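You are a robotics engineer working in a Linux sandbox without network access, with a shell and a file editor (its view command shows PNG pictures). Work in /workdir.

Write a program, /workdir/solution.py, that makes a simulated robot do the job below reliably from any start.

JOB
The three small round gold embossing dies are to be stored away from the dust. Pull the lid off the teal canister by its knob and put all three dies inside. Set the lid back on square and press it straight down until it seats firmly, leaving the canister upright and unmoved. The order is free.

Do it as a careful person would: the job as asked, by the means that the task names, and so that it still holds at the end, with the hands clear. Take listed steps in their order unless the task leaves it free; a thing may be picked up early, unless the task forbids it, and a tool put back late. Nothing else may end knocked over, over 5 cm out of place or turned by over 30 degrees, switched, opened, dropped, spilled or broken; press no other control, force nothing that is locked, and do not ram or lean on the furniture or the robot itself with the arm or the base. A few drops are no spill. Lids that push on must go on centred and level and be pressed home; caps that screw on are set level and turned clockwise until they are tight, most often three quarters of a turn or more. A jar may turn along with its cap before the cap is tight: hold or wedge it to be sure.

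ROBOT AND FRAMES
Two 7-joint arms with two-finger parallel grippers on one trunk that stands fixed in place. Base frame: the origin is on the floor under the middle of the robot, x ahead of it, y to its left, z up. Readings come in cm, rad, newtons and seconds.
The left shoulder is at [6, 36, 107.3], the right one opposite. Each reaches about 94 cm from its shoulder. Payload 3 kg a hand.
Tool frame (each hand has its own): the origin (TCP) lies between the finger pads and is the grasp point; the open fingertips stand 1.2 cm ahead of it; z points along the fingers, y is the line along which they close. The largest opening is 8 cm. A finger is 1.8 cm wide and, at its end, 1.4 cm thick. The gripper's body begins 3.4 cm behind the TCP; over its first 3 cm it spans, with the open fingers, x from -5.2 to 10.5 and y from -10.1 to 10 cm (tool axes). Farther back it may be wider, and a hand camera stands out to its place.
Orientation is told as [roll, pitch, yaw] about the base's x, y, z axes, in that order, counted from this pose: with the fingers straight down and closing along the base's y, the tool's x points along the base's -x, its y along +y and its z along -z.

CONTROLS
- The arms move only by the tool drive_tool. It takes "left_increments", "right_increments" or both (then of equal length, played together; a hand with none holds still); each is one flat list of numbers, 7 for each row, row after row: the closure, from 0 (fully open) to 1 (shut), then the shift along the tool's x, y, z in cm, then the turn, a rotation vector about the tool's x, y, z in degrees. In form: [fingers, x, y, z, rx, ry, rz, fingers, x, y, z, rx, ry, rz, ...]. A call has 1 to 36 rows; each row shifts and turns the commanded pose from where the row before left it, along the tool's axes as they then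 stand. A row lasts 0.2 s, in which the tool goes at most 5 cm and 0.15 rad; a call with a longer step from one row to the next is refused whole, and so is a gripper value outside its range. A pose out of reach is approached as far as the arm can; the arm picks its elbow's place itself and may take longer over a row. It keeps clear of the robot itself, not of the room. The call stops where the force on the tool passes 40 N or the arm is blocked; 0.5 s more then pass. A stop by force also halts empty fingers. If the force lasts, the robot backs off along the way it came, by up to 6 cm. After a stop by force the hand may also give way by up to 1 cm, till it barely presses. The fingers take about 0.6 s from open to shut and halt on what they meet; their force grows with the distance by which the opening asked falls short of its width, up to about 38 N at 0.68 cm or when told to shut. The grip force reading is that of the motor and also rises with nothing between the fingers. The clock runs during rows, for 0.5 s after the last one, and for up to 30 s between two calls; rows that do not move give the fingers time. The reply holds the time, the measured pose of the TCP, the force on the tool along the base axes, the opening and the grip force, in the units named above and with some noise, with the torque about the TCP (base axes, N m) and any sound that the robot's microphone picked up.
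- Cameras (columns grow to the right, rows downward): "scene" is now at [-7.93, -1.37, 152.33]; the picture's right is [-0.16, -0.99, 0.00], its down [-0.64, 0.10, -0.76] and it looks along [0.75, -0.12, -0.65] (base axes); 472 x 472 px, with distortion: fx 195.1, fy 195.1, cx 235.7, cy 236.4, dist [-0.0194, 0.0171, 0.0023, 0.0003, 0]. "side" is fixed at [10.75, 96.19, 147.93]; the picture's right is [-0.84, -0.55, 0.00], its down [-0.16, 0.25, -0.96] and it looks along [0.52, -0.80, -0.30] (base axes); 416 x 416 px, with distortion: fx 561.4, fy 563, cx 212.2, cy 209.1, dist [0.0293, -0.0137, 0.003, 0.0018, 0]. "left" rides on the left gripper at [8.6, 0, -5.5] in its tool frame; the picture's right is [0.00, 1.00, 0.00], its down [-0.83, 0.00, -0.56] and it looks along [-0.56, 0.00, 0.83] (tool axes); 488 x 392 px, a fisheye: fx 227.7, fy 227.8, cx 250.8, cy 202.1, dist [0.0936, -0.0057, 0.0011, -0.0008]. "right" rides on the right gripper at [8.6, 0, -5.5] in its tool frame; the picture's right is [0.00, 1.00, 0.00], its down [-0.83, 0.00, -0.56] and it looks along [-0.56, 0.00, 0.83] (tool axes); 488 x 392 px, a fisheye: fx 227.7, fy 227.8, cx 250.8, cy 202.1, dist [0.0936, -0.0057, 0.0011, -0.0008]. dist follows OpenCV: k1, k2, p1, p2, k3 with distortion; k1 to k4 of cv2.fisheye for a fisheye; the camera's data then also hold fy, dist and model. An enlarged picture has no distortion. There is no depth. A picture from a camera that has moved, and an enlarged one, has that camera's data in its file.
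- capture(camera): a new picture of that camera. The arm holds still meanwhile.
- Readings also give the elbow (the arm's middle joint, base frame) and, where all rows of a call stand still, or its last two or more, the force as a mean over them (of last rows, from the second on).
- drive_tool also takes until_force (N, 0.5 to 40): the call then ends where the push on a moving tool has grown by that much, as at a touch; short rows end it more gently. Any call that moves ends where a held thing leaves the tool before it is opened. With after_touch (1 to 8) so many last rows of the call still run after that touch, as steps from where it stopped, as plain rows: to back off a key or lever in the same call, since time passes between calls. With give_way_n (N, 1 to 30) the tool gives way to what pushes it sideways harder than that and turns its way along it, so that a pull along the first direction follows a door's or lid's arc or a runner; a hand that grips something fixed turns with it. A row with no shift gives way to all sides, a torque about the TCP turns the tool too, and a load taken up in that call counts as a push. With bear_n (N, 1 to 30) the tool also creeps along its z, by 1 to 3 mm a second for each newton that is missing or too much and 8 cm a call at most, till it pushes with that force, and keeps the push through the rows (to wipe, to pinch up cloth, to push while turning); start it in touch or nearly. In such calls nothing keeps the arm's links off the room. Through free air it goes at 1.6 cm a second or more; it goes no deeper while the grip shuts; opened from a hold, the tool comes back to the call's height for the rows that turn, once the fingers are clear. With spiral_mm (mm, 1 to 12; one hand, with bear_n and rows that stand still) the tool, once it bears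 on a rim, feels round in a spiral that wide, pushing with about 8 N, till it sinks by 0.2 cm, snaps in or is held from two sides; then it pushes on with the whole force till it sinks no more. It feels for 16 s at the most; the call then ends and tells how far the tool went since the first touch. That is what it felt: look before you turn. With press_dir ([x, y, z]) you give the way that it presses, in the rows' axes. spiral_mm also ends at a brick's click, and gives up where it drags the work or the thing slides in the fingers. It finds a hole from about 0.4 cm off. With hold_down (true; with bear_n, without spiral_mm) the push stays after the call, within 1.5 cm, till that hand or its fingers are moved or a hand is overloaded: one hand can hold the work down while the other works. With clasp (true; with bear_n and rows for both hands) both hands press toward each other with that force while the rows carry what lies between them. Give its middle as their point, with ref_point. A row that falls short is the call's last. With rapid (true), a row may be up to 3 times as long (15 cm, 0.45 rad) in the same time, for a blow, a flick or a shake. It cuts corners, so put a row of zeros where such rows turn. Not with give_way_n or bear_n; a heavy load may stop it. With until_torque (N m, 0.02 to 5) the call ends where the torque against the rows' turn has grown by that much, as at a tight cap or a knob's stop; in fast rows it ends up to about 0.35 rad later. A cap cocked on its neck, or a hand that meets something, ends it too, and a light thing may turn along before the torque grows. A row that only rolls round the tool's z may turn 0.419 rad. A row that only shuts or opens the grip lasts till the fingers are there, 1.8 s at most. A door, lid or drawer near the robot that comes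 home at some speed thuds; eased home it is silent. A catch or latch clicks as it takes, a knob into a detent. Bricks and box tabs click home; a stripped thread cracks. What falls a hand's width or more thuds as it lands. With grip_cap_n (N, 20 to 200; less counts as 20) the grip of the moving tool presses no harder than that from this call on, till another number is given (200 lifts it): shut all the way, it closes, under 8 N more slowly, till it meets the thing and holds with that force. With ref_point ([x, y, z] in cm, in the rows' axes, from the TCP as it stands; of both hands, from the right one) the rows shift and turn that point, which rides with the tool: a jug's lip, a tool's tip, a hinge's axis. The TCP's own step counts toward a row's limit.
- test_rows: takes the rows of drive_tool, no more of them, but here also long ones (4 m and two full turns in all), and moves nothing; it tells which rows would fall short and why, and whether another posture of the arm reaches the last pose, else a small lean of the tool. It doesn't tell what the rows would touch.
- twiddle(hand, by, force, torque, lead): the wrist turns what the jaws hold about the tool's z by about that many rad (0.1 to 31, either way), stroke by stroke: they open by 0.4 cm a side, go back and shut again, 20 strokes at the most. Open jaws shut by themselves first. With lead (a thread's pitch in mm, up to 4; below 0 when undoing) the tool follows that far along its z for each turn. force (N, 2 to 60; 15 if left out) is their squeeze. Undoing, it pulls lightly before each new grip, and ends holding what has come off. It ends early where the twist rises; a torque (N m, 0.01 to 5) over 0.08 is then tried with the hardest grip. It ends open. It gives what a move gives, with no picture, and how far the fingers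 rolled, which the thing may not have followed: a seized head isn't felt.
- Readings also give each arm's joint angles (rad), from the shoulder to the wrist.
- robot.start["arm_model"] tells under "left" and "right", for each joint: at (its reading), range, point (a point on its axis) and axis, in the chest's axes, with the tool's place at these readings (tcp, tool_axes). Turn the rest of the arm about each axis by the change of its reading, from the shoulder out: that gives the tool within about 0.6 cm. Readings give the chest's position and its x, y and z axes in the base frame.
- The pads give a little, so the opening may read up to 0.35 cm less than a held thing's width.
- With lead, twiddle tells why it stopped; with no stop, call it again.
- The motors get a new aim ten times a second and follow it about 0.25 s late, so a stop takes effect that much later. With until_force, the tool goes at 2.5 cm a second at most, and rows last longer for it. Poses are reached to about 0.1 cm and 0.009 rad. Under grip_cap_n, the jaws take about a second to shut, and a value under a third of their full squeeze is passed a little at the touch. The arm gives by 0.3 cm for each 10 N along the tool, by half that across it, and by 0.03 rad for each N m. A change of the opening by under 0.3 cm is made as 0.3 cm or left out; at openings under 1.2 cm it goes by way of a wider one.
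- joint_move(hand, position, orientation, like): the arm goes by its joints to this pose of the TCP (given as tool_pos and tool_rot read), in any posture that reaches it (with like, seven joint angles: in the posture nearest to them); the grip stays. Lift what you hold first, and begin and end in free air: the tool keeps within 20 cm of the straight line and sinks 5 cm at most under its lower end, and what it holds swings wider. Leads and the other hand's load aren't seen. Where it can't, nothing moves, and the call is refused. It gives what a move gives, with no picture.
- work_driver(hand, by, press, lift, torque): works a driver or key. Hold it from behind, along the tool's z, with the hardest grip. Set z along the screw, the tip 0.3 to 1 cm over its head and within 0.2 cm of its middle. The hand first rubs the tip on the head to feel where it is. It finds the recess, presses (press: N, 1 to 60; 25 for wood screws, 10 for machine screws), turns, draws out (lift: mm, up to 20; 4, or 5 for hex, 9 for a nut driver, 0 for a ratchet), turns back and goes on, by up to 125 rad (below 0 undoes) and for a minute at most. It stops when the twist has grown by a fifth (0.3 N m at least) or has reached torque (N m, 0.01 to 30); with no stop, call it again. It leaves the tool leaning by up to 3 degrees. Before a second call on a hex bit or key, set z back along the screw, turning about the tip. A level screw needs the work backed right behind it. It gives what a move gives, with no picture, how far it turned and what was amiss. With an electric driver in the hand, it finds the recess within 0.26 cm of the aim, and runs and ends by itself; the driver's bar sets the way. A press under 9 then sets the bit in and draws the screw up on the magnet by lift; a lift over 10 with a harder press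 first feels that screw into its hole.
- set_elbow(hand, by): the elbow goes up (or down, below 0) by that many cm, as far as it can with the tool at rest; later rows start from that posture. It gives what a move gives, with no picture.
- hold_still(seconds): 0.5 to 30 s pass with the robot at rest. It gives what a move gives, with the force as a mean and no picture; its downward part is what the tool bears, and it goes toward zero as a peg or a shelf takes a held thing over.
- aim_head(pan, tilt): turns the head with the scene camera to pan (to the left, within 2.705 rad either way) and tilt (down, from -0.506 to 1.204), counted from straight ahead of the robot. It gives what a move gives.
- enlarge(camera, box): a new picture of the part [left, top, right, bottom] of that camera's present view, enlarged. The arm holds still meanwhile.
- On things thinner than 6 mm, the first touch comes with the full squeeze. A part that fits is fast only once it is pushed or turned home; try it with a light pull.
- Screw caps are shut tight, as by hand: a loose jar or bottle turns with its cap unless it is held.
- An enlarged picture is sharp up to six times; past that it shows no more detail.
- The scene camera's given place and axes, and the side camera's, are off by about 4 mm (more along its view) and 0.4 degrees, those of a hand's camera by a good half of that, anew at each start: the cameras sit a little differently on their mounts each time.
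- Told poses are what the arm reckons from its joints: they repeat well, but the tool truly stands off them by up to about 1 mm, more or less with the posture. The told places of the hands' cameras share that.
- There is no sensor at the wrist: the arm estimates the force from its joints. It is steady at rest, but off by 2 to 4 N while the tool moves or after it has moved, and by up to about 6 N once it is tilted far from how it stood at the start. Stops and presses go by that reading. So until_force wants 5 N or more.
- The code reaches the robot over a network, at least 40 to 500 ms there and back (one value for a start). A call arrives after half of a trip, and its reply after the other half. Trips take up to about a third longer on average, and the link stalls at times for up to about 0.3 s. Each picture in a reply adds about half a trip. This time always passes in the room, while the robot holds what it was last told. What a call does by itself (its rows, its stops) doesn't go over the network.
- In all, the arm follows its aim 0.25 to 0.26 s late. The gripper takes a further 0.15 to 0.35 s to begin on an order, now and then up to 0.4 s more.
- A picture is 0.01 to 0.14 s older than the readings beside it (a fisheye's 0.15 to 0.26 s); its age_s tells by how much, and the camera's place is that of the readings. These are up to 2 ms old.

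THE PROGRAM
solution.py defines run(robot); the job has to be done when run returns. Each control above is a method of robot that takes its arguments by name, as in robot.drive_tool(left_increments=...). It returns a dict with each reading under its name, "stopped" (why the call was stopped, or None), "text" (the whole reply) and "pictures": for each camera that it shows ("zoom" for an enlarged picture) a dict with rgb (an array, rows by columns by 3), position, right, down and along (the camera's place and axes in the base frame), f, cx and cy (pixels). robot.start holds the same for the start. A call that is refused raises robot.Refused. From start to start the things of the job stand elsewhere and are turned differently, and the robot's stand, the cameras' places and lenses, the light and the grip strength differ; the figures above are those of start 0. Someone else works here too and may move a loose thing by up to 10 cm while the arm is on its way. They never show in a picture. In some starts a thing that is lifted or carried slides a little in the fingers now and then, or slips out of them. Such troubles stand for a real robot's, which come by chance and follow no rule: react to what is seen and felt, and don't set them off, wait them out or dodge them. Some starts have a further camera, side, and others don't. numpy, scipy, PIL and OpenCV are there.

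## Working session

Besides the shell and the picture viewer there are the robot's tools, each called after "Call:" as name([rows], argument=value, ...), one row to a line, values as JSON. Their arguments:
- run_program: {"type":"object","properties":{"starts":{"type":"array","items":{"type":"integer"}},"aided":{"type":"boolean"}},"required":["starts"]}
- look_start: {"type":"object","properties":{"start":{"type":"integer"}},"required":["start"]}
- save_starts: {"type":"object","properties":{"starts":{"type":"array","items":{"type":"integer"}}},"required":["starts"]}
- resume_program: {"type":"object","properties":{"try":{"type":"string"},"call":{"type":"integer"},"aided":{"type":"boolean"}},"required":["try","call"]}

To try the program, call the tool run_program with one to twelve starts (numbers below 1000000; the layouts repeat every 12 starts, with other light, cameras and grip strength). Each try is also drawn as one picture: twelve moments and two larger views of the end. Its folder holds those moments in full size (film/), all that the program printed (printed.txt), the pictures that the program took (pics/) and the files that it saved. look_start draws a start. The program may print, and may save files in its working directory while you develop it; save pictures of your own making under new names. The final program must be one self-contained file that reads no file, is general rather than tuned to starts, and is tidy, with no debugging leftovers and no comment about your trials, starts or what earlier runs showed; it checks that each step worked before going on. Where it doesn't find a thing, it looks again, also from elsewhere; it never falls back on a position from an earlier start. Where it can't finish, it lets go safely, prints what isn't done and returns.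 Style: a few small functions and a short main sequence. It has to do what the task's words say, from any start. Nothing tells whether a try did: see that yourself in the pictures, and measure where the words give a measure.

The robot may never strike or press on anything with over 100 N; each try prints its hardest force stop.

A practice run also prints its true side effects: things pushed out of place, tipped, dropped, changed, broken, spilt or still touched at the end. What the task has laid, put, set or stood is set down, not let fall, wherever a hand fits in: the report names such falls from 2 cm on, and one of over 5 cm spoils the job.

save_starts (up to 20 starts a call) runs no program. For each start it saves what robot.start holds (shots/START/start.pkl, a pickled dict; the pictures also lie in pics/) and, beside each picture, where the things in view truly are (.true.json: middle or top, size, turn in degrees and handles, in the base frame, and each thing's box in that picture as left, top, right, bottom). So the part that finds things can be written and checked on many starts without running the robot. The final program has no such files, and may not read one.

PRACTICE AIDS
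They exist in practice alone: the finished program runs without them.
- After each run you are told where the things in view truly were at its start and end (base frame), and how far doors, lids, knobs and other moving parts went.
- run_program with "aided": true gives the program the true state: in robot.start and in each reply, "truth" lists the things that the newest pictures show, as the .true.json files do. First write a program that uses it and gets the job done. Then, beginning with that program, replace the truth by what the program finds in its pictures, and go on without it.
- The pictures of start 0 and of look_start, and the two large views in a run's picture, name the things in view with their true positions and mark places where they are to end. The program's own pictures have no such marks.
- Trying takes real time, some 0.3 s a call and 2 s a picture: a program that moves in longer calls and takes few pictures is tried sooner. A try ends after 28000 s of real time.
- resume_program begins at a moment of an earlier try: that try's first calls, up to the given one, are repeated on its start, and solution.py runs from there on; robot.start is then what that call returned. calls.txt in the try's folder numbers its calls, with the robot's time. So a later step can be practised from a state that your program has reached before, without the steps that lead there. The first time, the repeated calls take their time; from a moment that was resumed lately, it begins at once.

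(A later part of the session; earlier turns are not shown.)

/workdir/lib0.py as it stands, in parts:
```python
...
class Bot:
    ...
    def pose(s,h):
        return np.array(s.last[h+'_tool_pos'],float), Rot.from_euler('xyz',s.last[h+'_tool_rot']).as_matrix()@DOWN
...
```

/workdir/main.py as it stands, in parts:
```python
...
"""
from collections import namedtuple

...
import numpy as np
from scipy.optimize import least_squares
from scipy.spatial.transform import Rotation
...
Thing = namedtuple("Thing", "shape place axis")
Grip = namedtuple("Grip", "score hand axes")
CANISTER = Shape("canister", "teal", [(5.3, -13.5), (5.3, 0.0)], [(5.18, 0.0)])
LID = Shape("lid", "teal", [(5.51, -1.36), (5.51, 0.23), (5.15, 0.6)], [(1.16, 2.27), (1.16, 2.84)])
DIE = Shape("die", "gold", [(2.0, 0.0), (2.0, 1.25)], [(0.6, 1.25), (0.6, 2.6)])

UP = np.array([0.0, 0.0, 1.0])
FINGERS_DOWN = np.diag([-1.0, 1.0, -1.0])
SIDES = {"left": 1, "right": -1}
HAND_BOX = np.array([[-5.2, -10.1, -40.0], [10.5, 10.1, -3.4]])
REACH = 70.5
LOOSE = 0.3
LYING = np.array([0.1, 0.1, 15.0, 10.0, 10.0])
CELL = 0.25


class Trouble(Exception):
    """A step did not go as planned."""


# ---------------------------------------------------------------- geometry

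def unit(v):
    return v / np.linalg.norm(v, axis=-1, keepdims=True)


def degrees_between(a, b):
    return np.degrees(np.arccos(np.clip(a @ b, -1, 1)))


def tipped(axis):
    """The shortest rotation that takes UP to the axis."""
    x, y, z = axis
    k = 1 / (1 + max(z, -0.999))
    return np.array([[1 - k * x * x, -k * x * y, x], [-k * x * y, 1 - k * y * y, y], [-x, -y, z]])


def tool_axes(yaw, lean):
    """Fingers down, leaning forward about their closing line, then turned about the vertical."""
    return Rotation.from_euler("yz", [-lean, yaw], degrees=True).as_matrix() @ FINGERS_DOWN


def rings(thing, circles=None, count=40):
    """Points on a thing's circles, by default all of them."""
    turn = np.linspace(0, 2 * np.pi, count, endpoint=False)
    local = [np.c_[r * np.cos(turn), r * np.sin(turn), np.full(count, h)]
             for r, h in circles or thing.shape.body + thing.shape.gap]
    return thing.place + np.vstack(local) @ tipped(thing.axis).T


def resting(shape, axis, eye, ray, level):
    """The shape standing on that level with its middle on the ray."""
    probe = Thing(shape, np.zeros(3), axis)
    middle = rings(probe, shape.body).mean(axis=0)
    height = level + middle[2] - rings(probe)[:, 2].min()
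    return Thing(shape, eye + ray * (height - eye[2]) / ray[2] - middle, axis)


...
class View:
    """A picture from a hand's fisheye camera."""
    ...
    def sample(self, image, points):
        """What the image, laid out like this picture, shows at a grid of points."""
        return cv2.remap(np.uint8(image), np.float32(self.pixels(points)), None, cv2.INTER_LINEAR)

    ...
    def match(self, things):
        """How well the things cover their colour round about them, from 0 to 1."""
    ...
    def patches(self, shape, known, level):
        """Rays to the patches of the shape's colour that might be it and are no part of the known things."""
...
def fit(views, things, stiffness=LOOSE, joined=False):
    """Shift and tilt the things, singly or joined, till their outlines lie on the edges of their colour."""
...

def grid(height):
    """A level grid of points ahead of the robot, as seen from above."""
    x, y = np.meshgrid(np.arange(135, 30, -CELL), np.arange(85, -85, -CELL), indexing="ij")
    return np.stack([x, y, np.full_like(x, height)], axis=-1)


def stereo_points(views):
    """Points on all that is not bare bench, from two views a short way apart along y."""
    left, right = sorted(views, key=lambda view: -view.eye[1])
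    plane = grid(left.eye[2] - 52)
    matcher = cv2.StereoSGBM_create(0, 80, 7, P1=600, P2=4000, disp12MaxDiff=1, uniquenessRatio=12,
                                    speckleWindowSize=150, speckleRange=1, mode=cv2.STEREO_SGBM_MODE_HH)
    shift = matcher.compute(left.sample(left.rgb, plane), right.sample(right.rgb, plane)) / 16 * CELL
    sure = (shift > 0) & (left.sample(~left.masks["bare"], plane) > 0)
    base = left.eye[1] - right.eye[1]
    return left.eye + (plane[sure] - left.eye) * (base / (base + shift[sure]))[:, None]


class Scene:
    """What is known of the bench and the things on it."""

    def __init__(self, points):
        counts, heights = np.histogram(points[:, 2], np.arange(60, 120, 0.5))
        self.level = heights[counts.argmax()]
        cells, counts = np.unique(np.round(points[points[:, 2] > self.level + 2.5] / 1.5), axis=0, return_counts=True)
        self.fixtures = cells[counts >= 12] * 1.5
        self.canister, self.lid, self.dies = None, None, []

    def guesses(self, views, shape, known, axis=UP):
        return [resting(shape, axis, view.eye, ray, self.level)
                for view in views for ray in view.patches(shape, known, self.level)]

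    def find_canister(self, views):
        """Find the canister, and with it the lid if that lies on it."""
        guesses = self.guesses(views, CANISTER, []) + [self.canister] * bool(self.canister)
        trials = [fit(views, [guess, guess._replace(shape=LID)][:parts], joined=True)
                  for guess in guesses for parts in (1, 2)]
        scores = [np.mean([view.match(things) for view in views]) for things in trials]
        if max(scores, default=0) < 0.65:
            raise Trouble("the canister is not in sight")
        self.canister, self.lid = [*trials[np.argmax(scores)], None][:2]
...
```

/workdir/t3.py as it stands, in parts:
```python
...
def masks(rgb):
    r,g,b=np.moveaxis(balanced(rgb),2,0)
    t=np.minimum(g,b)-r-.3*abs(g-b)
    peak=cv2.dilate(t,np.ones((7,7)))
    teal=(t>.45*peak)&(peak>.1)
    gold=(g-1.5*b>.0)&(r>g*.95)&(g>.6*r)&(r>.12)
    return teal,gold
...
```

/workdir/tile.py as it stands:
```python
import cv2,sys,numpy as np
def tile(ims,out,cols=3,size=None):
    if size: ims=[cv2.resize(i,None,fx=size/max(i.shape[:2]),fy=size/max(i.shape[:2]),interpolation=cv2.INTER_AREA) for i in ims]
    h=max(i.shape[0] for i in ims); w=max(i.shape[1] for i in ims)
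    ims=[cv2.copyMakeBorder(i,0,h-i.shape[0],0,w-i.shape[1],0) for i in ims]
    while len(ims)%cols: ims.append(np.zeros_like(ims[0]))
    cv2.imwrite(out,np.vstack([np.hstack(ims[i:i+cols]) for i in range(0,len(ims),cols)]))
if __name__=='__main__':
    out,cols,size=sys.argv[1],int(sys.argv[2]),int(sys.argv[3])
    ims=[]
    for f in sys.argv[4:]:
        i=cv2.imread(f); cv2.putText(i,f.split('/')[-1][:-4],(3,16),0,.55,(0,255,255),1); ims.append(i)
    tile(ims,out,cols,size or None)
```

```bash
cd /workdir && python3 - <<'EOF'
s=open('main.py').read()
s=s[:s.index('def grid(height)')]
s=s.replace('from scipy.optimize','from scipy import ndimage\nfrom scipy.optimize')
s=s[:s.index('UP = np.array')]+'''UP = np.array([0.0, 0.0, 1.0])
FINGERS_DOWN = np.diag([-1.0, 1.0, -1.0])
SIDES = {"left": 1, "right": -1}
HAND_BOX = np.array([[-5.2, -10.1, -40.0], [10.5, 10.1, -3.4]])  # the gripper's body and the wrist, in tool axes
REACH = 70.5  # from shoulder to wrist, with the elbow still well bent
LEANS = (0, 8, 15, 22, 30)
HOME = (52, 34, 126)  # of the left hand; the right one mirrors it
OUTLOOKS = (HOME, (58, 17, 126), (56, 50, 128), (42, 22, 132))

KNOB_GRIP = 2.8  # heights of the grasp point above a thing's origin
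STEM_GRIP = 2.65
LID_LIFT = 5.0
DIE_COUNT = 3
TRIES = 6

LOOSE = 0.3  # how stiffly a fit holds x, y, z and the two tilts
LYING = (0.1, 0.1, 15.0, 10.0, 10.0)
TOPPLED = (0.1, 0.1, 15.0, 1.0, 1.0)
CELL = 0.25


'''+s[s.index('class Trouble'):]
s+='''def grid(height):
    """A level grid of points ahead of the robot, as seen from above."""
    x, y = np.meshgrid(np.arange(170, 30, -CELL), np.arange(90, -90, -CELL), indexing="ij")
    return np.stack([x, y, np.full_like(x, height)], axis=-1)


def stereo_points(views):
    """Points on all that is not bare bench, from two views a short way apart along y."""
    left, right = sorted(views, key=lambda view: -view.eye[1])
    plane = grid(left.eye[2] - 52)
    matcher = cv2.StereoSGBM_create(0, 80, 7, P1=600, P2=4000, disp12MaxDiff=1, uniquenessRatio=12,
                                    speckleWindowSize=150, speckleRange=1, mode=cv2.STEREO_SGBM_MODE_HH)
    shift = matcher.compute(left.sample(left.rgb, plane), right.sample(right.rgb, plane)) / 16 * CELL
    sure = (shift > 0) & (left.sample(~left.masks["bare"], plane) > 0)
    base = left.eye[1] - right.eye[1]
    return left.eye + (plane[sure] - left.eye) * (base / (base + shift[sure]))[:, None]


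def solid_points(points, views):
    """The points thinned to a lattice, without strays and without those through which a view sees the bench."""
    cells, counts = np.unique(np.round(points / 1.5).astype(int), axis=0, return_counts=True)
    clear = np.any([view.sample(view.masks["bare"], cells[None] * 1.5)[0] for view in views], axis=0)
    cells = cells[(counts >= 10) & ~clear]
    lattice = np.zeros(np.ptp(cells, axis=0) + 1, bool)
    lattice[tuple((cells - cells.min(axis=0)).T)] = True
    labels = ndimage.label(lattice, np.ones((3, 3, 3)))[0][lattice]
    return cells[np.bincount(labels)[labels] >= 25] * 1.5


class Scene:
    """What is known of the bench and the things on it."""

    def __init__(self, pairs):
        points = np.vstack([stereo_points(pair) for pair in pairs])
        counts, heights = np.histogram(points[:, 2], np.arange(70, 115, 0.5))
        self.level = heights[counts.argmax()]
        self.canister, self.lid, self.dies = None, None, []
        self.views = [pair[-1] for pair in pairs]
        self.find_canister(self.views)
        self.level = rings(self.canister)[:, 2].min()
        apart = np.linalg.norm(np.cross(points - self.canister.place, self.canister.axis), axis=1) > 8
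        self.fixtures = solid_points(points[apart & (points[:, 2] > self.level + 2.5)], self.views)

    def guesses(self, views, shape, known):
        return [resting(shape, UP, view.eye, ray, self.level)
                for view in views for ray in view.patches(shape, known, self.level)]

    def find_canister(self, views, held=()):
        """Find the canister; returns the lid if that lies on it."""
        guesses = self.guesses(views, CANISTER, held) + [self.canister] * bool(self.canister)
        trials = [fit(views, [guess, guess._replace(shape=LID)][:parts], joined=True)
                  for guess in guesses for parts in (1, 2)[:2 - len(held)]]
        scores = [np.mean([view.match([*things, *held]) for view in views]) for things in trials]
        if max(scores, default=0) < 0.65:
            raise Trouble("the canister is not in sight")
        self.canister, *lid = trials[np.argmax(scores)]
        return lid

    def find_loose(self, views, shape, known, least):
        """All things of that shape on the bench, the clearest first."""
        trials = [(view, fit([view], [guess], LYING)[0])
                  for view in views for guess in self.guesses([view], shape, known)]
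        found = []
        for score, thing in sorted(((view.match([t]), t) for view, t in trials), key=lambda pair: -pair[0]):
            if score > least and all(np.linalg.norm(thing.place - other.place) > 3 for other in found):
                found.append(thing)
        return found

    def update(self, views):
        self.views = views
        lids = self.find_canister(views) or self.find_loose(views, LID, [self.canister], 0.6)
        self.lid = lids[0] if lids else None
        self.dies = self.find_loose(views, DIE, [self.canister, *lids[:1]], 0.4)

    def lid_is_on(self):
        return self.lid is not None and self.lid.place[2] > self.canister.place[2] - 4

    def look_at_lid(self, view):
        if self.lid_is_on():
            things = self.canister, lid = fit([view], [self.canister, self.lid])
        else:
            things = lid, = fit([view], [self.lid], LYING)
        if view.match(things) < 0.65 or np.linalg.norm(lid.place - self.lid.place) > 4:
            raise Trouble("the lid is not where it was")
        self.lid = lid
        return lid

    def look_at_die(self, view, die):
        """The die as the view shows it, upright or toppled."""
        trials = fit([view], [die], LYING if die.axis[2] > 0.9 else TOPPLED)
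        if view.match(trials) < 0.8:
            ray = unit(rings(trials[0], DIE.body).mean(axis=0) - view.eye)
            axes = [Rotation.from_euler("yz", [tilt, yaw], degrees=True).apply(UP)
                    for tilt in (90, 137) for yaw in range(0, 360, 60)]
            trials += [fit([view], [resting(DIE, axis, view.eye, ray, self.level)], TOPPLED)[0] for axis in axes]
        best = max(trials, key=lambda trial: view.match([trial]))
        if view.match([best]) < 0.6 or np.linalg.norm(best.place - die.place) > 4:
            raise Trouble("the die is not where it was")
        return best

    def free_spots(self):
        """Places where the lid could lie on bare bench, each with the room round it."""
        plane = grid(self.level)
        room = np.max([cv2.distanceTransform(view.sample(view.masks["bare"], plane), cv2.DIST_L2, 5)
                       for view in self.views], axis=0) * CELL
        plane, room = plane[::8, ::8], room[::8, ::8]
        free = (room > 7) & (np.linalg.norm(plane - self.canister.place, axis=-1) < 55)
        return zip(plane[free] - LID.body[0][1] * UP, room[free])

    def obstacles(self, *exempt):
        things = [t for t in (self.canister, self.lid, *self.dies) if t and t.shape not in exempt]
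        walls = [rings(t, [(5.3, h) for h in (-3, -6, -9)], 16) for t in things if t.shape is CANISTER]
        return np.vstack([self.fixtures, *walls, *[rings(t, count=16) for t in things], [[0, 0, 0]]])


# ---------------------------------------------------------------- planning grips

def from_shoulder(hand, place):
    return place - [6, 36 * SIDES[hand], 107.3]


def stretch(hand, place, axes):
    """How far the wrist would be from the shoulder."""
    arm = from_shoulder(hand, place - 20.7 * axes[:, 2])
    return np.hypot(arm @ axes[:, 2], np.linalg.norm(arm @ axes[:, :2]) - 8.8)


def standoff(scene, place, axes):
    """The place drawn back along the fingers to a height at which a load clears the canister."""
    return place - axes[:, 2] * max(scene.canister.place[2] + 8 - place[2], 0) / -axes[2, 2]


def best_grip(scene, hand, place, axis, lean, obstacles, yaws=None):
    """The turn of the leaning hand that leaves most room and reach at the place; it scores under 0 if none will do."""
    arm = from_shoulder(hand, place)
    bearing = np.degrees(np.arctan2(arm[1], arm[0]))
    turns = range(-90, 91, 15) if yaws is None else [(yaw - bearing + 90) % 180 - 90 for yaw in yaws]
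    grips = [Grip(-100, hand, FINGERS_DOWN)]
    for turn in turns:
        axes = tipped(axis) @ tool_axes(bearing + turn, lean)
        spare = REACH - max(stretch(hand, p, axes) for p in (place, place + 4 * UP, standoff(scene, place, axes)))
        if spare > 0:
            local = (obstacles - place) @ axes
            room = np.maximum(HAND_BOX[0] - local, local - HAND_BOX[1]).max(axis=1).min()
            above = place[2] - scene.level + (HAND_BOX[..., None] * axes[2, :, None]).min(axis=0).sum()
            score = 5 + min(room, 4) + min(spare, 2) - lean / 12 - abs(turn) / 90 - 20 * (min(room, above - 1) < 0)
            grips.append(Grip(score, hand, axes))
    return max(grips, key=lambda grip: grip.score)


def best_pair(pairs, what):
    """Of pairs of grips for taking and for putting, the one whose weaker grip is best."""
    def worth(pair):
        return 2 * min(pair[0].score, pair[1].score) + max(pair[0].score, pair[1].score)

    pair = max(pairs, key=worth, default=None)
    if pair is None or min(pair[0].score, pair[1].score) < 0:
        raise Trouble(f"no hand has the room and reach for {what}")
    return pair


def knob(lid):
    return lid.place + KNOB_GRIP * lid.axis


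def lid_grips(scene, goals):
    """Grips for taking the lid and for putting it at one of the goals (lid, merit), and that goal."""
    here, there = scene.obstacles(LID), scene.obstacles(LID, *[CANISTER] * (not scene.lid_is_on()))
    pairs = []
    for hand in SIDES:
        for lean in LEANS[:-1]:
            take = best_grip(scene, hand, knob(scene.lid), scene.lid.axis, lean, here)
            for goal, merit in goals if take.score > 0 else []:
                put = best_grip(scene, hand, knob(goal), goal.axis, lean, there)
                pairs.append((take, put._replace(score=put.score * merit), goal))
    return best_pair(pairs, "the lid")


def parking_goals(scene):
    """Where the lid may wait: with room, beside the canister and away from the dies."""
    goals = []
    for place, room in scene.free_spots():
        away = min([np.linalg.norm(die.place - place) for die in scene.dies] + [17])
        offset = abs(place - scene.canister.place)
        merit = 1 - (9 - min(room, 9)) / 15 - (17 - away) / 20 - offset[0] / 80 - offset[1] / 200
        goals.append((Thing(LID, place, UP), max(merit, 0.05)))
    return sorted(goals, key=lambda goal: -goal[1])[:40]


def die_hold(scene, die):
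    """Where to hold a die, the yaws that do and its width there: by the stem, or across the disc if toppled."""
    if die.axis[2] > 0.9:
        return die.place + STEM_GRIP * UP, None, 1.2
    middle = rings(die, DIE.body).mean(axis=0)
    return np.r_[middle[:2], max(middle[2], scene.level + 1.8)], [np.degrees(np.arctan2(*die.axis[1::-1]))], 4.0


def release_point(canister, axes, width):
    """The grasp point as deep in the canister's mouth as the hand goes."""
    lean = np.radians(degrees_between(-axes[:, 2], canister.axis))
    return canister.place - canister.axis * min((2.7 - 5.3 * np.sin(lean)) / np.cos(lean), 3.2 - 0.6 * width)


def die_grips(scene, dies, hands=SIDES):
    """Grips for taking one of the dies and for putting it into the canister, and that die."""
    here, there, canister = scene.obstacles(), scene.obstacles(CANISTER), scene.canister
    pairs = []
    for hand in hands:
        puts = [best_grip(scene, hand, canister.place, canister.axis, lean, there) for lean in LEANS]
        for die in dies:
            place, yaws, _ = die_hold(scene, die)
            takes = [best_grip(scene, hand, place, UP, lean, here, yaws) for lean in LEANS]
            pairs.append((*[max(grips, key=lambda grip: grip.score) for grips in (takes, puts)], die))
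    return best_pair(pairs, "a die")


# ---------------------------------------------------------------- moving

class Arm:
    """One arm with its gripper and camera."""

    def __init__(self, robot, hand):
        self.robot, self.hand = robot, hand
        self.closure = 0.0
        self.held_width = None
        self.sounds = []
        self.read(robot.start)

    def read(self, reply):
        self.place = np.array(reply[self.hand + "_tool_pos"], float)
        self.axes = Rotation.from_euler("xyz", reply[self.hand + "_tool_rot"]).as_matrix() @ FINGERS_DOWN
        self.width = reply[self.hand + "_grip_width"]
        self.sounds += [sound for line in reply["text"].splitlines() if line.startswith("heard")
                        for sound in re.findall("pop|snap", line)]
        if self.held_width and self.width < self.held_width / 2:
            self.held_width = None
            raise Trouble("the load slipped out of the fingers")
        return reply

    def look(self):
        return View(self.read(self.robot.capture(camera=self.hand))["pictures"][self.hand])

    def drive(self, steps, **options):
        rows = [float(value) for step in [*steps, np.zeros(6)] for value in (self.closure, *step)]
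        return self.read(self.robot.drive_tool(**{self.hand + "_increments": rows}, **options))["stopped"]

    def move(self, place, axes=None, step=4.0, touch=None):
        """Go straight to the pose. With touch, stop at that force, and tell whether it came."""
        axes = self.axes if axes is None else axes
        if stretch(self.hand, place, axes) > REACH + 0.8:
            raise Trouble("the place is out of reach")
        shift, turn = (place - self.place) @ self.axes, Rotation.from_matrix(self.axes.T @ axes).as_rotvec()
        count = min(int(max(np.linalg.norm(shift) / step, np.linalg.norm(turn) / 0.12)) + 1, 35)
        steps = [np.r_[Rotation.from_rotvec(-turn * i / count).apply(shift), np.degrees(turn)] / count
                 for i in range(count)]
        stopped = self.drive(steps, **({"until_force": touch} if touch else {}))
        if not touch and (stopped or np.linalg.norm(place - self.place) > 1):
            raise Trouble("the arm did not get there")
        return bool(stopped)

    def open_to(self, width):
        self.held_width, self.closure = None, 1 - width / 8
        self.drive([np.zeros(6)] * 2)

    def grasp(self, width):
        """Shut the fingers on something that should be about that wide."""
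        self.closure = 1.0
        self.drive([np.zeros(6)] * 4)
        if abs(self.width - width) > 0.5:
            self.open_to(min(width + 1.5, 8))
            raise Trouble("the fingers missed")
        self.held_width = self.width

    def go_home(self, place=HOME):
        place = np.array(place) * [1, SIDES[self.hand], 1]
        if np.linalg.norm(place - self.place) > 0.5:
            self.move(place, tool_axes(0, 8))


# ---------------------------------------------------------------- the job

class Job:
    def __init__(self, robot):
        self.arms = {hand: Arm(robot, hand) for hand in SIDES}
        self.scene = None
        self.taken_from = None
        self.stored = 0

    def look_from(self, outlook):
        for arm in self.arms.values():
            arm.go_home(outlook)
        return [arm.look() for arm in self.arms.values()]

    def study_bench(self):
        for x, y, z in OUTLOOKS:
            try:
                self.scene = Scene(list(zip(self.look_from((x, y + 8, z)), self.look_from((x, y, z)))))
                return
            except Trouble:
                continue
        raise Trouble("the canister is not in sight")

    def survey(self, wanted=lambda scene: True):
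        """Look the bench over, from one outlook after another, till the wanted thing is seen."""
        seen = False
        for outlook in OUTLOOKS:
            try:
                self.scene.update(self.look_from(outlook))
                seen = wanted(self.scene)
            except Trouble:
                continue
            if seen:
                break
        for arm in self.arms.values():
            arm.go_home()
        return seen

    def hover(self, arm, place, axes):
        arm.move(standoff(self.scene, place, axes), axes)

    def withdraw(self):
        """Put back whatever is still held and bring both hands clear."""
        for arm in self.arms.values():
            if arm.held_width:
                place, axes = self.taken_from
                self.hover(arm, arm.place, arm.axes)
                self.hover(arm, place, axes)
                arm.move(place + 2 * UP)
                arm.move(place - 0.3 * UP, step=0.2, touch=8)
                arm.open_to(arm.width + 1.5)
            if self.scene and arm.place[2] < self.scene.canister.place[2] + 7:
                self.hover(arm, arm.place, arm.axes)
            arm.closure = 0.0
            arm.go_home()

    def attempt(self, step):
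        """Carry out a step, starting it afresh after any trouble; tells whether it worked."""
        for _ in range(TRIES):
            try:
                step()
                self.withdraw()
                return True
            except Trouble as trouble:
                print(f"{step.__name__}: {trouble}")
                self.withdraw()
        return False

    def take(self, arm, place, axes, width):
        arm.move(place, axes, step=0.3, touch=8)
        arm.grasp(width)
        self.taken_from = arm.place, arm.axes

    def take_lid(self, grip):
        """Grasp the knob and raise the lid clear of what it lay on; returns the lid as held."""
        arm, lid = self.arms[grip.hand], self.scene.lid
        relative = tipped(lid.axis).T @ grip.axes
        arm.closure = 0.3
        for gap in (max(10, np.linalg.norm(standoff(self.scene, knob(lid), grip.axes) - knob(lid))), 4):
            axes = tipped(lid.axis) @ relative
            arm.move(knob(lid) - gap * axes[:, 2], axes)
            lid = self.scene.look_at_lid(arm.look())
        self.take(arm, knob(lid), tipped(lid.axis) @ relative, 2.0)
        held = Thing(LID, (lid.place - arm.place) @ arm.axes * [1, 0, 1], lid.axis @ arm.axes)
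        start = arm.place
        arm.move(start + 1.8 * lid.axis, step=0.6)
        arm.move(start + LID_LIFT * UP)
        return arm, held

    def open_canister(self):
        if not self.survey():
            raise Trouble("the canister is not in sight")
        if not self.scene.lid_is_on():
            return
        take, put, goal = lid_grips(self.scene, parking_goals(self.scene))
        arm, held = self.take_lid(take)
        canister, lid = fit([arm.look()], [self.scene.canister, in_base(arm, held)])
        if canister.place[2] > self.scene.canister.place[2] + 2:
            raise Trouble("the lid did not come off")
        held = in_hand(arm, lid)
        place, axes = pose_for(held, goal, put.axes)
        self.hover(arm, place, axes)
        self.scene.lid = goal
        arm.move(place + 1.5 * UP)
        if not arm.move(place - 1.2 * UP, step=0.2, touch=7):
            raise Trouble("the lid did not reach the bench")
        arm.open_to(4.5)

    def store_die(self):
        scene = self.scene
        if not self.survey(lambda scene: scene.dies):
            raise Trouble("no die is in sight")
        take, _, die = die_grips(scene, scene.dies)
        arm = self.arms[take.hand]
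        self.hover(arm, die_hold(scene, die)[0], take.axes)
        take, put, die = die_grips(scene, [scene.look_at_die(arm.look(), die)], [take.hand])
        place, _, width = die_hold(scene, die)
        arm.closure = 1 - (width + 2) / 8
        self.hover(arm, place, take.axes)
        arm.move(place - 3.5 * take.axes[:, 2])
        self.take(arm, die_hold(scene, scene.look_at_die(arm.look(), die))[0], take.axes, width)
        self.hover(arm, arm.place, arm.axes)
        for _ in range(TRIES):
            self.hover(arm, release_point(scene.canister, put.axes, width), put.axes)
            if self.canister_stays(arm):
                arm.move(release_point(scene.canister, put.axes, width) - 1.5 * put.axes[:, 2], step=2)
                arm.move(release_point(scene.canister, put.axes, width), step=0.4, touch=8)
                if self.canister_stays(arm):
                    arm.open_to(width + 1.3)
                    self.stored += 1
                    return
                self.hover(arm, arm.place, arm.axes)
        raise Trouble("the canister does not stay put")

    def canister_stays(self, arm):
        """Look at the open canister again; tells whether it is where it was."""
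        view, before = arm.look(), self.scene.canister
        self.scene.canister, = fit([view], [before])
        if view.match([self.scene.canister]) < 0.7:
            self.scene.find_canister([other.look() for other in self.arms.values() if other is not arm])
        return np.linalg.norm(self.scene.canister.place - before.place) < 1

    def align_lid(self, arm, held):
        """Bring the held lid square and right above the rim; returns it as held."""
        scene = self.scene
        for _ in range(TRIES):
            seat = scene.canister._replace(shape=LID)
            arm.move(*pose_for(held, seat._replace(place=seat.place + LID_LIFT * UP), arm.axes))
            view = arm.look()
            canister, lid = fit([view], [scene.canister, in_base(arm, held)])
            held = in_hand(arm, lid)
            if view.match([canister, lid]) < 0.8:
                scene.find_canister([other.look() for other in self.arms.values() if other is not arm], [lid])
                continue
            scene.canister = canister
            if np.linalg.norm((lid.place - canister.place)[:2]) < 0.5 and degrees_between(lid.axis, canister.axis) < 3:
                return held
        raise Trouble("the lid cannot be lined up with the canister")

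    def close_canister(self):
        scene = self.scene
        if not self.survey(lambda scene: scene.lid):
            raise Trouble("the lid is not in sight")
        take, put, _ = lid_grips(scene, [(scene.canister._replace(shape=LID), 1)])
        arm, held = self.take_lid(take)
        if not scene.lid_is_on():
            self.hover(arm, arm.place, arm.axes)
            self.hover(arm, knob(scene.canister), put.axes)
        held = self.align_lid(arm, held)
        seat, axes = pose_for(held, scene.canister, arm.axes)
        axis = scene.canister.axis
        arm.move(seat + 2.2 * axis, axes, step=1)
        arm.sounds.clear()
        for force in (8, 20, 34):
            arm.move(seat - 1.5 * axis, axes, step=0.12, touch=force)
            if "snap" in arm.sounds or (arm.place - seat) @ axis > 0.8:
                break
        arm.open_to(4.5)
        arm.move(arm.place - 8 * arm.axes[:, 2])
        scene.lid = scene.canister._replace(shape=LID)
        lid = scene.look_at_lid(arm.look())
        if arm.sounds[-1:] != ["snap"] or degrees_between(lid.axis, scene.canister.axis) > 6:
            raise Trouble("the lid did not seat")


def in_hand(arm, thing):
    return Thing(thing.shape, (thing.place - arm.place) @ arm.axes, thing.axis @ arm.axes)


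def in_base(arm, held):
    return Thing(held.shape, arm.place + arm.axes @ held.place, arm.axes @ held.axis)


def pose_for(held, goal, axes):
    """The tool pose, turned as little as may be from those axes, that brings the held thing to the goal."""
    axes = Rotation.align_vectors([goal.axis], [axes @ held.axis])[0].as_matrix() @ axes
    return goal.place - axes @ held.place, axes


def run(robot):
    job = Job(robot)
    closed = False
    try:
        job.study_bench()
        if job.attempt(job.open_canister):
            while job.stored < DIE_COUNT and job.attempt(job.store_die):
                pass
            closed = job.attempt(job.close_canister)
    except (Trouble, robot.Refused) as trouble:
        print(f"Stopped: {trouble}")
    if job.stored < DIE_COUNT:
        print(f"Not done: only {job.stored} of {DIE_COUNT} dies were put into the canister.")
    if not closed:
        print("Not done: the lid was not pressed home.")
'''
s=s.replace('from collections import','import re\nfrom collections import')
open('main.py','w').write(s)
EOF
cat > t8.py <<'EOF'
import pickle,time,sys
from main import *
from tile import tile
np.set_printoptions(precision=1,suppress=True,linewidth=200)
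def g(x):
    e=Rotation.from_matrix(x.axes@FINGERS_DOWN).as_euler('xyz',degrees=True); return f"{x.hand[0]} y{e[2]:.0f} l{-e[1]:.0f} s{x.score:.1f}"
ims=[]
for s in range(24,36):
    D=pickle.load(open(f'runs/004_start{s}/data.pkl','rb')); t=time.time()
    V={k:View(D[k]) for k in ('l0','l1','r0','r1')}
    sc=Scene([(V['l1'],V['l0']),(V['r1'],V['r0'])]); sc.update(sc.views); c=sc.canister.place
    a,b,goal=lid_grips(sc,parking_goals(sc)); out=[s,c[:2],'LID',g(a),'>',g(b),(goal.place-c)[:2]]
    sc.lid=goal
    for d in sc.dies:
        try: a,b,_=die_grips(sc,[d]); out+=['|',(d.place-c)[:2],g(a),'>',g(b)]
        except Trouble: out+=['| x']
    print(*out,f"{time.time()-t:.1f}s")
    if s in(24,27,31,32):
        vs=sc.views;G=grid(sc.level); o=vs[0].sample(vs[0].rgb,G); o[:,360:]=vs[1].sample(vs[1].rgb,G)[:,360:]; o=o[...,::-1].copy()
        for p in sorted(sc.obstacles(CANISTER,DIE),key=lambda p:p[2]): cv2.circle(o,(int((90-p[1])/CELL),int((170-p[0])/CELL)),2,cv2.applyColorMap(np.uint8([[np.clip((p[2]-90)*9,0,255)]]),cv2.COLORMAP_TURBO)[0,0].tolist(),-1)
        ims.append(o[200:520,100:660])
tile(ims,'v/a.png',2)
EOF
python3 t8.py
```

```text
24 [81.1 -1.7] LID r y26 l21 s8.9 > r y10 l15 s8.7 [  0.9 -20.3] | [-5.8 17.8] l y-31 l-0 s10.3 > l y-28 l28 s9.2 | [-12.3  -4.9] r y25 l-0 s9.7 > r y26 l21 s9.3 | [ 6.8 22.1] l y-41 l22 s5.5 > l y-28 l28 s9.2 | x 2.8s
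25 [71.  -7.2] LID r y24 l7 s11.0 > r y7 l-0 s9.7 [  1.  -20.8] | [-12.7 -10.4] r y19 l-0 s10.4 > r y24 l7 s11.0 | [-4.6 15.6] l y-55 l-0 s10.1 > l y-19 l15 s10.2 | [-16.2   9.9] r y53 l-0 s10.3 > r y24 l7 s11.0 | x | x 2.9s
26 [ 71.4 -12. ] LID r y20 l7 s11.0 > r y3 l-0 s9.5 [  0.6 -20. ] | [ 2.7 14. ] l y-72 l8 s7.7 > l y-22 l22 s9.6 | [-10.1  -7.2] r y32 l8 s9.4 > r y20 l7 s11.0 | [-14.2  10.4] r y-11 l-0 s9.9 > r y20 l7 s11.0 | x | x 2.9s
27 [76.5  3.3] LID l y-25 l7 s9.4 > l y14 l-0 s8.1 [-0.5 50.7] | [-13.9 -19.5] r y19 l-0 s10.4 > r y31 l21 s9.8 | [-2.9 14.3] l y-60 l-0 s9.9 > l y-10 l15 s10.2 | [-14.3   6.7] l y-25 l-0 s10.4 > l y-10 l15 s10.2 | x 3.2s
28 [ 76.3 -12.1] LID r y19 l7 s11.0 > r y43 l-0 s8.9 [  1.7 -25.9] | [-15.4  -8.7] r y15 l-0 s10.4 > r y19 l7 s11.0 | [-11.    4.7] r y-19 l8 s8.6 > r y19 l7 s11.0 | [-1.9 21.1] r y33 l15 s8.1 > r y19 l7 s11.0 | x 3.0s
29 [ 76.4 -11.9] LID r y19 l7 s11.0 > r y30 l-0 s9.1 [  1.6 -24.1] | [-5.1 23.2] l y-21 l-0 s10.4 > l y-37 l36 s8.5 | [-14.4  -2.1] r y21 l-0 s10.4 > r y19 l7 s11.0 | [-14.9  14.8] r y35 l-0 s10.4 > r y19 l7 s11.0 | x 3.0s
30 [81.3 -1.8] LID r y26 l22 s8.9 > r y10 l15 s8.2 [  0.7 -20.2] | [-16.   -7.5] r y24 l-0 s10.4 > r y10 l37 s8.3 | [-5.4 24.2] l y-11 l-0 s10.4 > l y-28 l29 s8.7 | [-7.5 14.7] l y-34 l-0 s10.3 > l y-28 l29 s8.7 | x 3.0s
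31 [71.1  2.9] LID l y-12 l7 s10.8 > l y15 l-0 s8.1 [ 0.9 51.1] | [ -9.5 -19. ] r y20 l-0 s10.4 > r y31 l6 s11.0 | [-13.1   3.3] l y-15 l-0 s9.9 > l y-12 l7 s10.8 | [-3.  13.6] l y-62 l-0 s9.4 > l y-12 l7 s10.8 | x | x 3.4s
32 [ 76.4 -17.1] LID r y15 l7 s11.0 > r y13 l-0 s9.3 [  1.6 -20.9] | [-14.4   5.7] r y-6 l-0 s10.1 > r y15 l7 s11.0 | [-18.6  -6.9] r y13 l-0 s10.4 > r y15 l7 s11.0 | x | [-6.7 13.3] r y-48 l-0 s9.6 > r y15 l7 s11.0 | x 2.8s
33 [81.3 -1.9] LID r y26 l21 s8.9 > r y9 l15 s8.4 [  0.7 -22.1] | [-15.5  15.1] l y-21 l-0 s10.4 > l y-28 l29 s9.2 | [-10.1  -6.9] r y23 l8 s9.1 > r y25 l21 s9.4 | [-3.7 23.7] l y-11 l-0 s9.9 > l y-28 l29 s9.2 | x 2.8s
34 [71.5  3. ] LID r y1 l7 s9.7 > r y15 l-0 s9.8 [  0.5 -21. ] | [-17.6 -15.7] l y-45 l-0 s10.4 > l y-12 l7 s10.2 | [-4.3 13.8] l y-62 l-0 s9.9 > l y-12 l7 s10.2 | [-10.2   4.9] l y-27 l8 s8.6 > l y-12 l7 s10.2 | x | x 3.0s
35 [81.3 -7. ] LID r y22 l21 s9.8 > r y6 l15 s8.4 [  0.7 -21. ] | [-19.3  15.2] r y38 l-0 s10.4 > r y22 l21 s9.6 | [-5.8 25. ] l y-15 l-0 s10.4 > l y-32 l35 s8.4 | [-10.7  -5.7] r y20 l8 s9.0 > r y22 l21 s9.6 | x 3.0s
```

View /workdir/v/a.png

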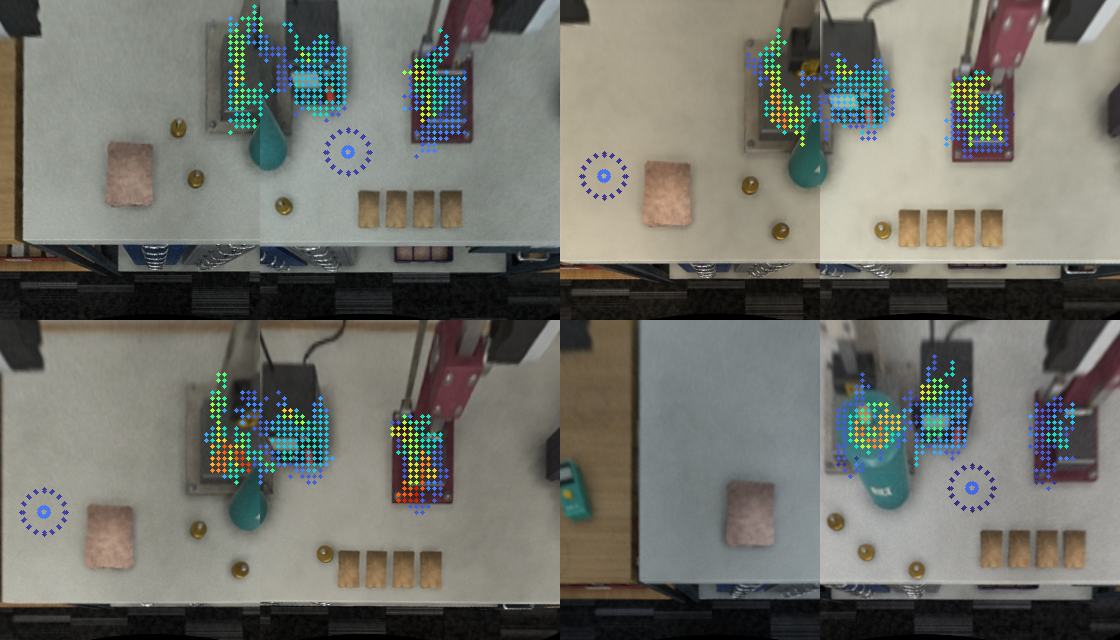

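```bash
cd /workdir && python3 - <<'EOF'
s=open('main.py').read()
s=s.replace("score = 5 + min(room, 4) + min(spare, 2) - lean / 12 - abs(turn) / 90 - 20 * (min(room, above - 1) < 0)\n            grips.append(Grip(score, hand, axes))",
"score = 7 + min(room, 4) + min(spare, 2) - lean / 12 - abs(turn) / 90 - abs(bearing) / 30\n            grips.append(Grip(score - 20 * (min(room, above - 1) < 0), hand, axes))")
s=s.replace("(9 - min(room, 9)) / 15","(10 - min(room, 10)) / 12")
open('main.py','w').write(s)
EOF
cat > dbg.py <<'EOF'


# ---- development logging
import sys, pickle, traceback
np.set_printoptions(precision=2, suppress=True, linewidth=200)
_log = open("log.txt", "w")
_views = []
_truth = {}
def _p(*a):
    print(*a, file=_log, flush=True)
def _where():
    return ">".join(f.name for f in traceback.extract_stack()[:-2] if f.name not in ("run", "_run", "attempt", "drive", "<module>", "<listcomp>") and "solution" in f.filename)
class _Spy:
    def __init__(s, r): s._r = r; s.start = r.start; s.Refused = r.Refused; s.n = 0
    def __getattr__(s, name):
        def call(**k):
            out = getattr(s._r, name)(**k); s.n += 1
            h = k.get("camera") or k.get("hand") or ("left" if "left_increments" in k else "right")
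            extra = [x[:170] for x in out["text"].split("\n") if not x.startswith(("t:", "left_", "right_", "chest", "head pan", "left joints", "right joints", "pictur", "camera")) and x]
            if name == "capture":
                _views.append({**out["pictures"][h], "truth": out.get("truth"), "n": s.n, "where": _where()})
                T = [(t["name"][-3:], t["centre"], t["tilt"]) for t in out.get("truth") or [] if t["name"] in ("lid", "canister", "embossing die")]
                _p(s.n, out["t"], h[0], _where(), f"view{len(_views)-1}", T, [x for x in extra if x.startswith("heard")])
            else:
                _p(s.n, out["t"], h[0], _where(), out[h + "_tool_pos"], np.degrees(out[h + "_tool_rot"]).round().tolist(), "F", out[h + "_wrist_force"], "w", out[h + "_grip_width"], "q4", round(out[h + "_joint angles"][3], 2), extra or "")
            return out
        return call
_fit = fit
def fit(views, things, *a, **k):
    out = _fit(views, things, *a, **k)
    w = _where()
    if not any(x in w for x in ("find_", "update")) and not (things[0].shape is DIE and abs(things[0].axis[2] - .0) < 1e-6 or abs(things[0].axis[2] + .7314) < 1e-3):
        _p("      fit", *[f"{t.shape.name} {t.place} {np.degrees(t.axis[:2]).round(1)}" for t in out], f"m={views[0].match(out):.2f}")
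    return out
_update = Scene.update
def _upd(self, views):
    _update(self, views)
    _p("      scene", round(self.level, 2), self.canister.place, np.degrees(self.canister.axis[:2]).round(1), "lid", self.lid and self.lid.place, "dies", *[d.place[:2] for d in self.dies])
Scene.update = _upd
_print = print
def print(*a, **k):
    _print(*a, **k)
    if "file" not in k: _print("!!!", *a, file=_log, flush=True)
_run = run
def run(robot):
    try:
        _run(_Spy(robot))
    finally:
        pickle.dump(_views, open("views.pkl", "wb"))
EOF
cat main.py dbg.py > solution.py
```

```text
(no output)
```

Call:
run_program(starts=[26], aided=true)

```text
start 26: the program crashed; ended at 5 s after 3 calls; force stops 0; side effects: none; picture: runs/013_start26/film.png
truly, at the start (base frame, cm): canister middle [72.2, -11.8, 97.3], turned -90.0 degrees; embossing die middle [74.0, 2.4, 91.3], turned -179.0 degrees; embossing die middle [60.6, -19.3, 91.3], turned -66.0 degrees; embossing die middle [57.2, -1.2, 91.3], turned 160.0 degrees; lid middle [71.3, -11.8, 104.8], turned -90.0 degrees; gift card board middle [66.0, 23.0, 91.0], turned -95.0 degrees; gift card board middle [66.0, 23.0, 90.7], turned -90.0 degrees; gift card board middle [66.0, 22.7, 90.4], turned -87.0 degrees; gift card board middle [66.0, 22.8, 90.1], turned -86.0 degrees
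truly, at the end (base frame, cm): canister middle [72.2, -11.8, 97.3], turned -90.0 degrees; embossing die middle [74.0, 2.4, 91.3], turned -179.0 degrees; embossing die middle [60.6, -19.3, 91.3], turned -66.0 degrees; embossing die middle [57.2, -1.2, 91.3], turned 160.0 degrees; blank tag middle [58.0, -43.8, 90.4], turned -91.0 degrees; blank tag middle [58.0, -43.8, 90.1], turned -92.0 degrees; blank tag middle [58.0, -37.0, 90.4], turned -92.0 degrees; blank tag middle [58.0, -37.0, 90.1], turned -87.0 degrees; blank tag middle [58.0, -50.6, 90.4], turned -89.0 degrees; blank tag middle [58.0, -50.6, 90.1], turned -93.0 degrees; blank tag middle [58.0, -57.4, 90.4], turned -91.0 degrees; blank tag middle [58.0, -57.4, 90.1], turned -87.0 degrees; tag punch lever middle [84.8, -60.2, 112.2], turned to -0.0 degrees (shut 0.0, open 70.0); lid middle [71.3, -11.8, 104.8], turned -90.0 degrees; tag punch ram middle [85.0, -55.0, 103.7], slid to -0.0 (shut -0.2, open 2.3); gift card board middle [66.0, 23.0, 91.0], turned -95.0 degrees
truly, parts that move: moisture meter on button slides from 0 (shut) to 4 (open) mm: -0 at the start, -0 to -0 on the way, -0 at the end; tag punch lever turns from 0 (shut) to 70 (open) degrees: -0 at the start, -0 to -0 on the way, -0 at the end; tag punch ram slides from -2 (shut) to 23 (open) mm: -0 at the start, -0 to -0 on the way, -0 at the end
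Traceback (most recent call last):
  File "solution.py", line 749, in run
    _run(_Spy(robot))
    ~~~~^^^^^^^^^^^^^
  File "solution.py", line 692, in run
    job.study_bench()
    ~~~~~~~~~~~~~~~^^
  File "solution.py", line 506, in study_bench
    self.scene = Scene(list(zip(self.look_from((x, y + 8, z)), self.look_from((x, y, z)))))
                                ~~~~~~~~~~~~~~^^^^^^^^^^^^^^^
  File "solution.py", line 501, in look_from
    return [arm.look() for arm in self.arms.values()]
            ~~~~~~~~^^
  File "solution.py", line 450, in look
    return View(self.read(self.robot.capture(camera=self.hand))["pictures"][self.hand])
                          ~~~~~~~~~~~~~~~~~~^^^^^^^^^^^^^^^^^^
  File "solution.py", line 725, in call
    _p(s.n, out["t"], h[0], _where(), f"view{len(_views)-1}", T, [x for x in extra if x.startswith("heard")])
            ~~~^^^^^
KeyError: 't'
```

```bash
cd /workdir && python3 - <<'EOF'
s=open('main.py').read()
old=s[s.index('        self.sounds += [sound'):s.index('    def move(self, place')]
new='''        if self.held_width and self.width < self.held_width / 2:
            self.held_width = None
            raise Trouble("the load slipped out of the fingers")

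    def listen(self, reply):
        self.sounds += re.findall("pop|snap", " ".join(re.findall("heard.*", reply["text"])))
        return reply

    def look(self):
        return View(self.listen(self.robot.capture(camera=self.hand))["pictures"][self.hand])

    def drive(self, steps, **options):
        rows = [float(value) for step in [*steps, np.zeros(6)] for value in (self.closure, *step)]
        reply = self.listen(self.robot.drive_tool(**{self.hand + "_increments": rows}, **options))
        self.read(reply)
        return reply["stopped"]

'''
s=s.replace(old,new); open('main.py','w').write(s)
d=open('dbg.py').read().replace('_p(s.n, out["t"], h[0], _where(), f"view','_p(s.n, "", h[0], _where(), f"view'); open('dbg.py','w').write(d)
EOF
cat main.py dbg.py > solution.py
```

```text
(no output)
```

Call:
run_program(starts=[26], aided=true)

```text
start 26: the program ran to its end; ended at 187 s after 119 calls; force stops 1, the hardest at 40 N; side effects: none; picture: runs/014_start26/film.png
truly, at the start (base frame, cm): canister middle [72.2, -11.8, 97.3], turned -90.0 degrees; embossing die middle [74.0, 2.4, 91.3], turned -179.0 degrees; embossing die middle [60.6, -19.3, 91.3], turned -66.0 degrees; embossing die middle [57.2, -1.2, 91.3], turned 160.0 degrees; lid middle [71.3, -11.8, 104.8], turned -90.0 degrees; gift card board middle [66.0, 23.0, 91.0], turned -95.0 degrees; gift card board middle [66.0, 23.0, 90.7], turned -90.0 degrees; gift card board middle [66.0, 22.7, 90.4], turned -87.0 degrees; gift card board middle [66.0, 22.8, 90.1], turned -86.0 degrees
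truly, at the end (base frame, cm): canister middle [72.0, -12.1, 97.3], turned -93.0 degrees; embossing die middle [71.6, -9.2, 92.9], turned -43.0 degrees; embossing die middle [74.9, -12.5, 92.6], turned -115.0 degrees; embossing die middle [69.7, -11.8, 91.9], turned -171.0 degrees; lid middle [71.1, -12.1, 104.8], turned -91.0 degrees; blank tag middle [58.0, -37.0, 90.4], turned -92.0 degrees; blank tag middle [58.0, -37.0, 90.1], turned -87.0 degrees; blank tag middle [58.0, -43.8, 90.4], turned -91.0 degrees; blank tag middle [58.0, -43.8, 90.1], turned -92.0 degrees; gift card board middle [66.0, 23.0, 91.0], turned -95.0 degrees; gift card board middle [66.0, 23.0, 90.7], turned -90.0 degrees; blank tag middle [58.0, -50.6, 90.4], turned -89.0 degrees; gift card board middle [66.0, 22.7, 90.4], turned -87.0 degrees; blank tag middle [58.0, -50.6, 90.1], turned -93.0 degrees; gift card board middle [66.0, 22.8, 90.1], turned -86.0 degrees; hot embosser lever middle [88.4, -12.2, 119.3], turned to -0.0 degrees (shut 0.0, open 90.0)
truly, parts that move: moisture meter on button slides from 0 (shut) to 4 (open) mm: -0 at the start, -0 to -0 on the way, -0 at the end; tag punch lever turns from 0 (shut) to 70 (open) degrees: -0 at the start, -0 to -0 on the way, -0 at the end; tag punch ram slides from -2 (shut) to 23 (open) mm: -0 at the start, -0 to -0 on the way, -0 at the end; hot embosser lever turns from 0 (shut) to 90 (open) degrees: -0 at the start, -0 to -0 on the way, -0 at the end; hot embosser ram slides from -2 (shut) to 41 (open) mm: -0 at the start, -0 to -0 on the way, -0 at the end; hot embosser switch turns from 0 (shut) to 48 (open) degrees: -0 at the start, -0 to -0 on the way, -0 at the end; top grey drawer cabinet drawer slides from 0 (shut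) to 315 (open) mm: 0 at the start, 0 to 0 on the way, 0 at the end; top blue drawer cabinet drawer slides from 0 (shut) to 315 (open) mm: 0 at the start, 0 to 0 on the way, 0 at the end
store_die: the load slipped out of the fingers
```

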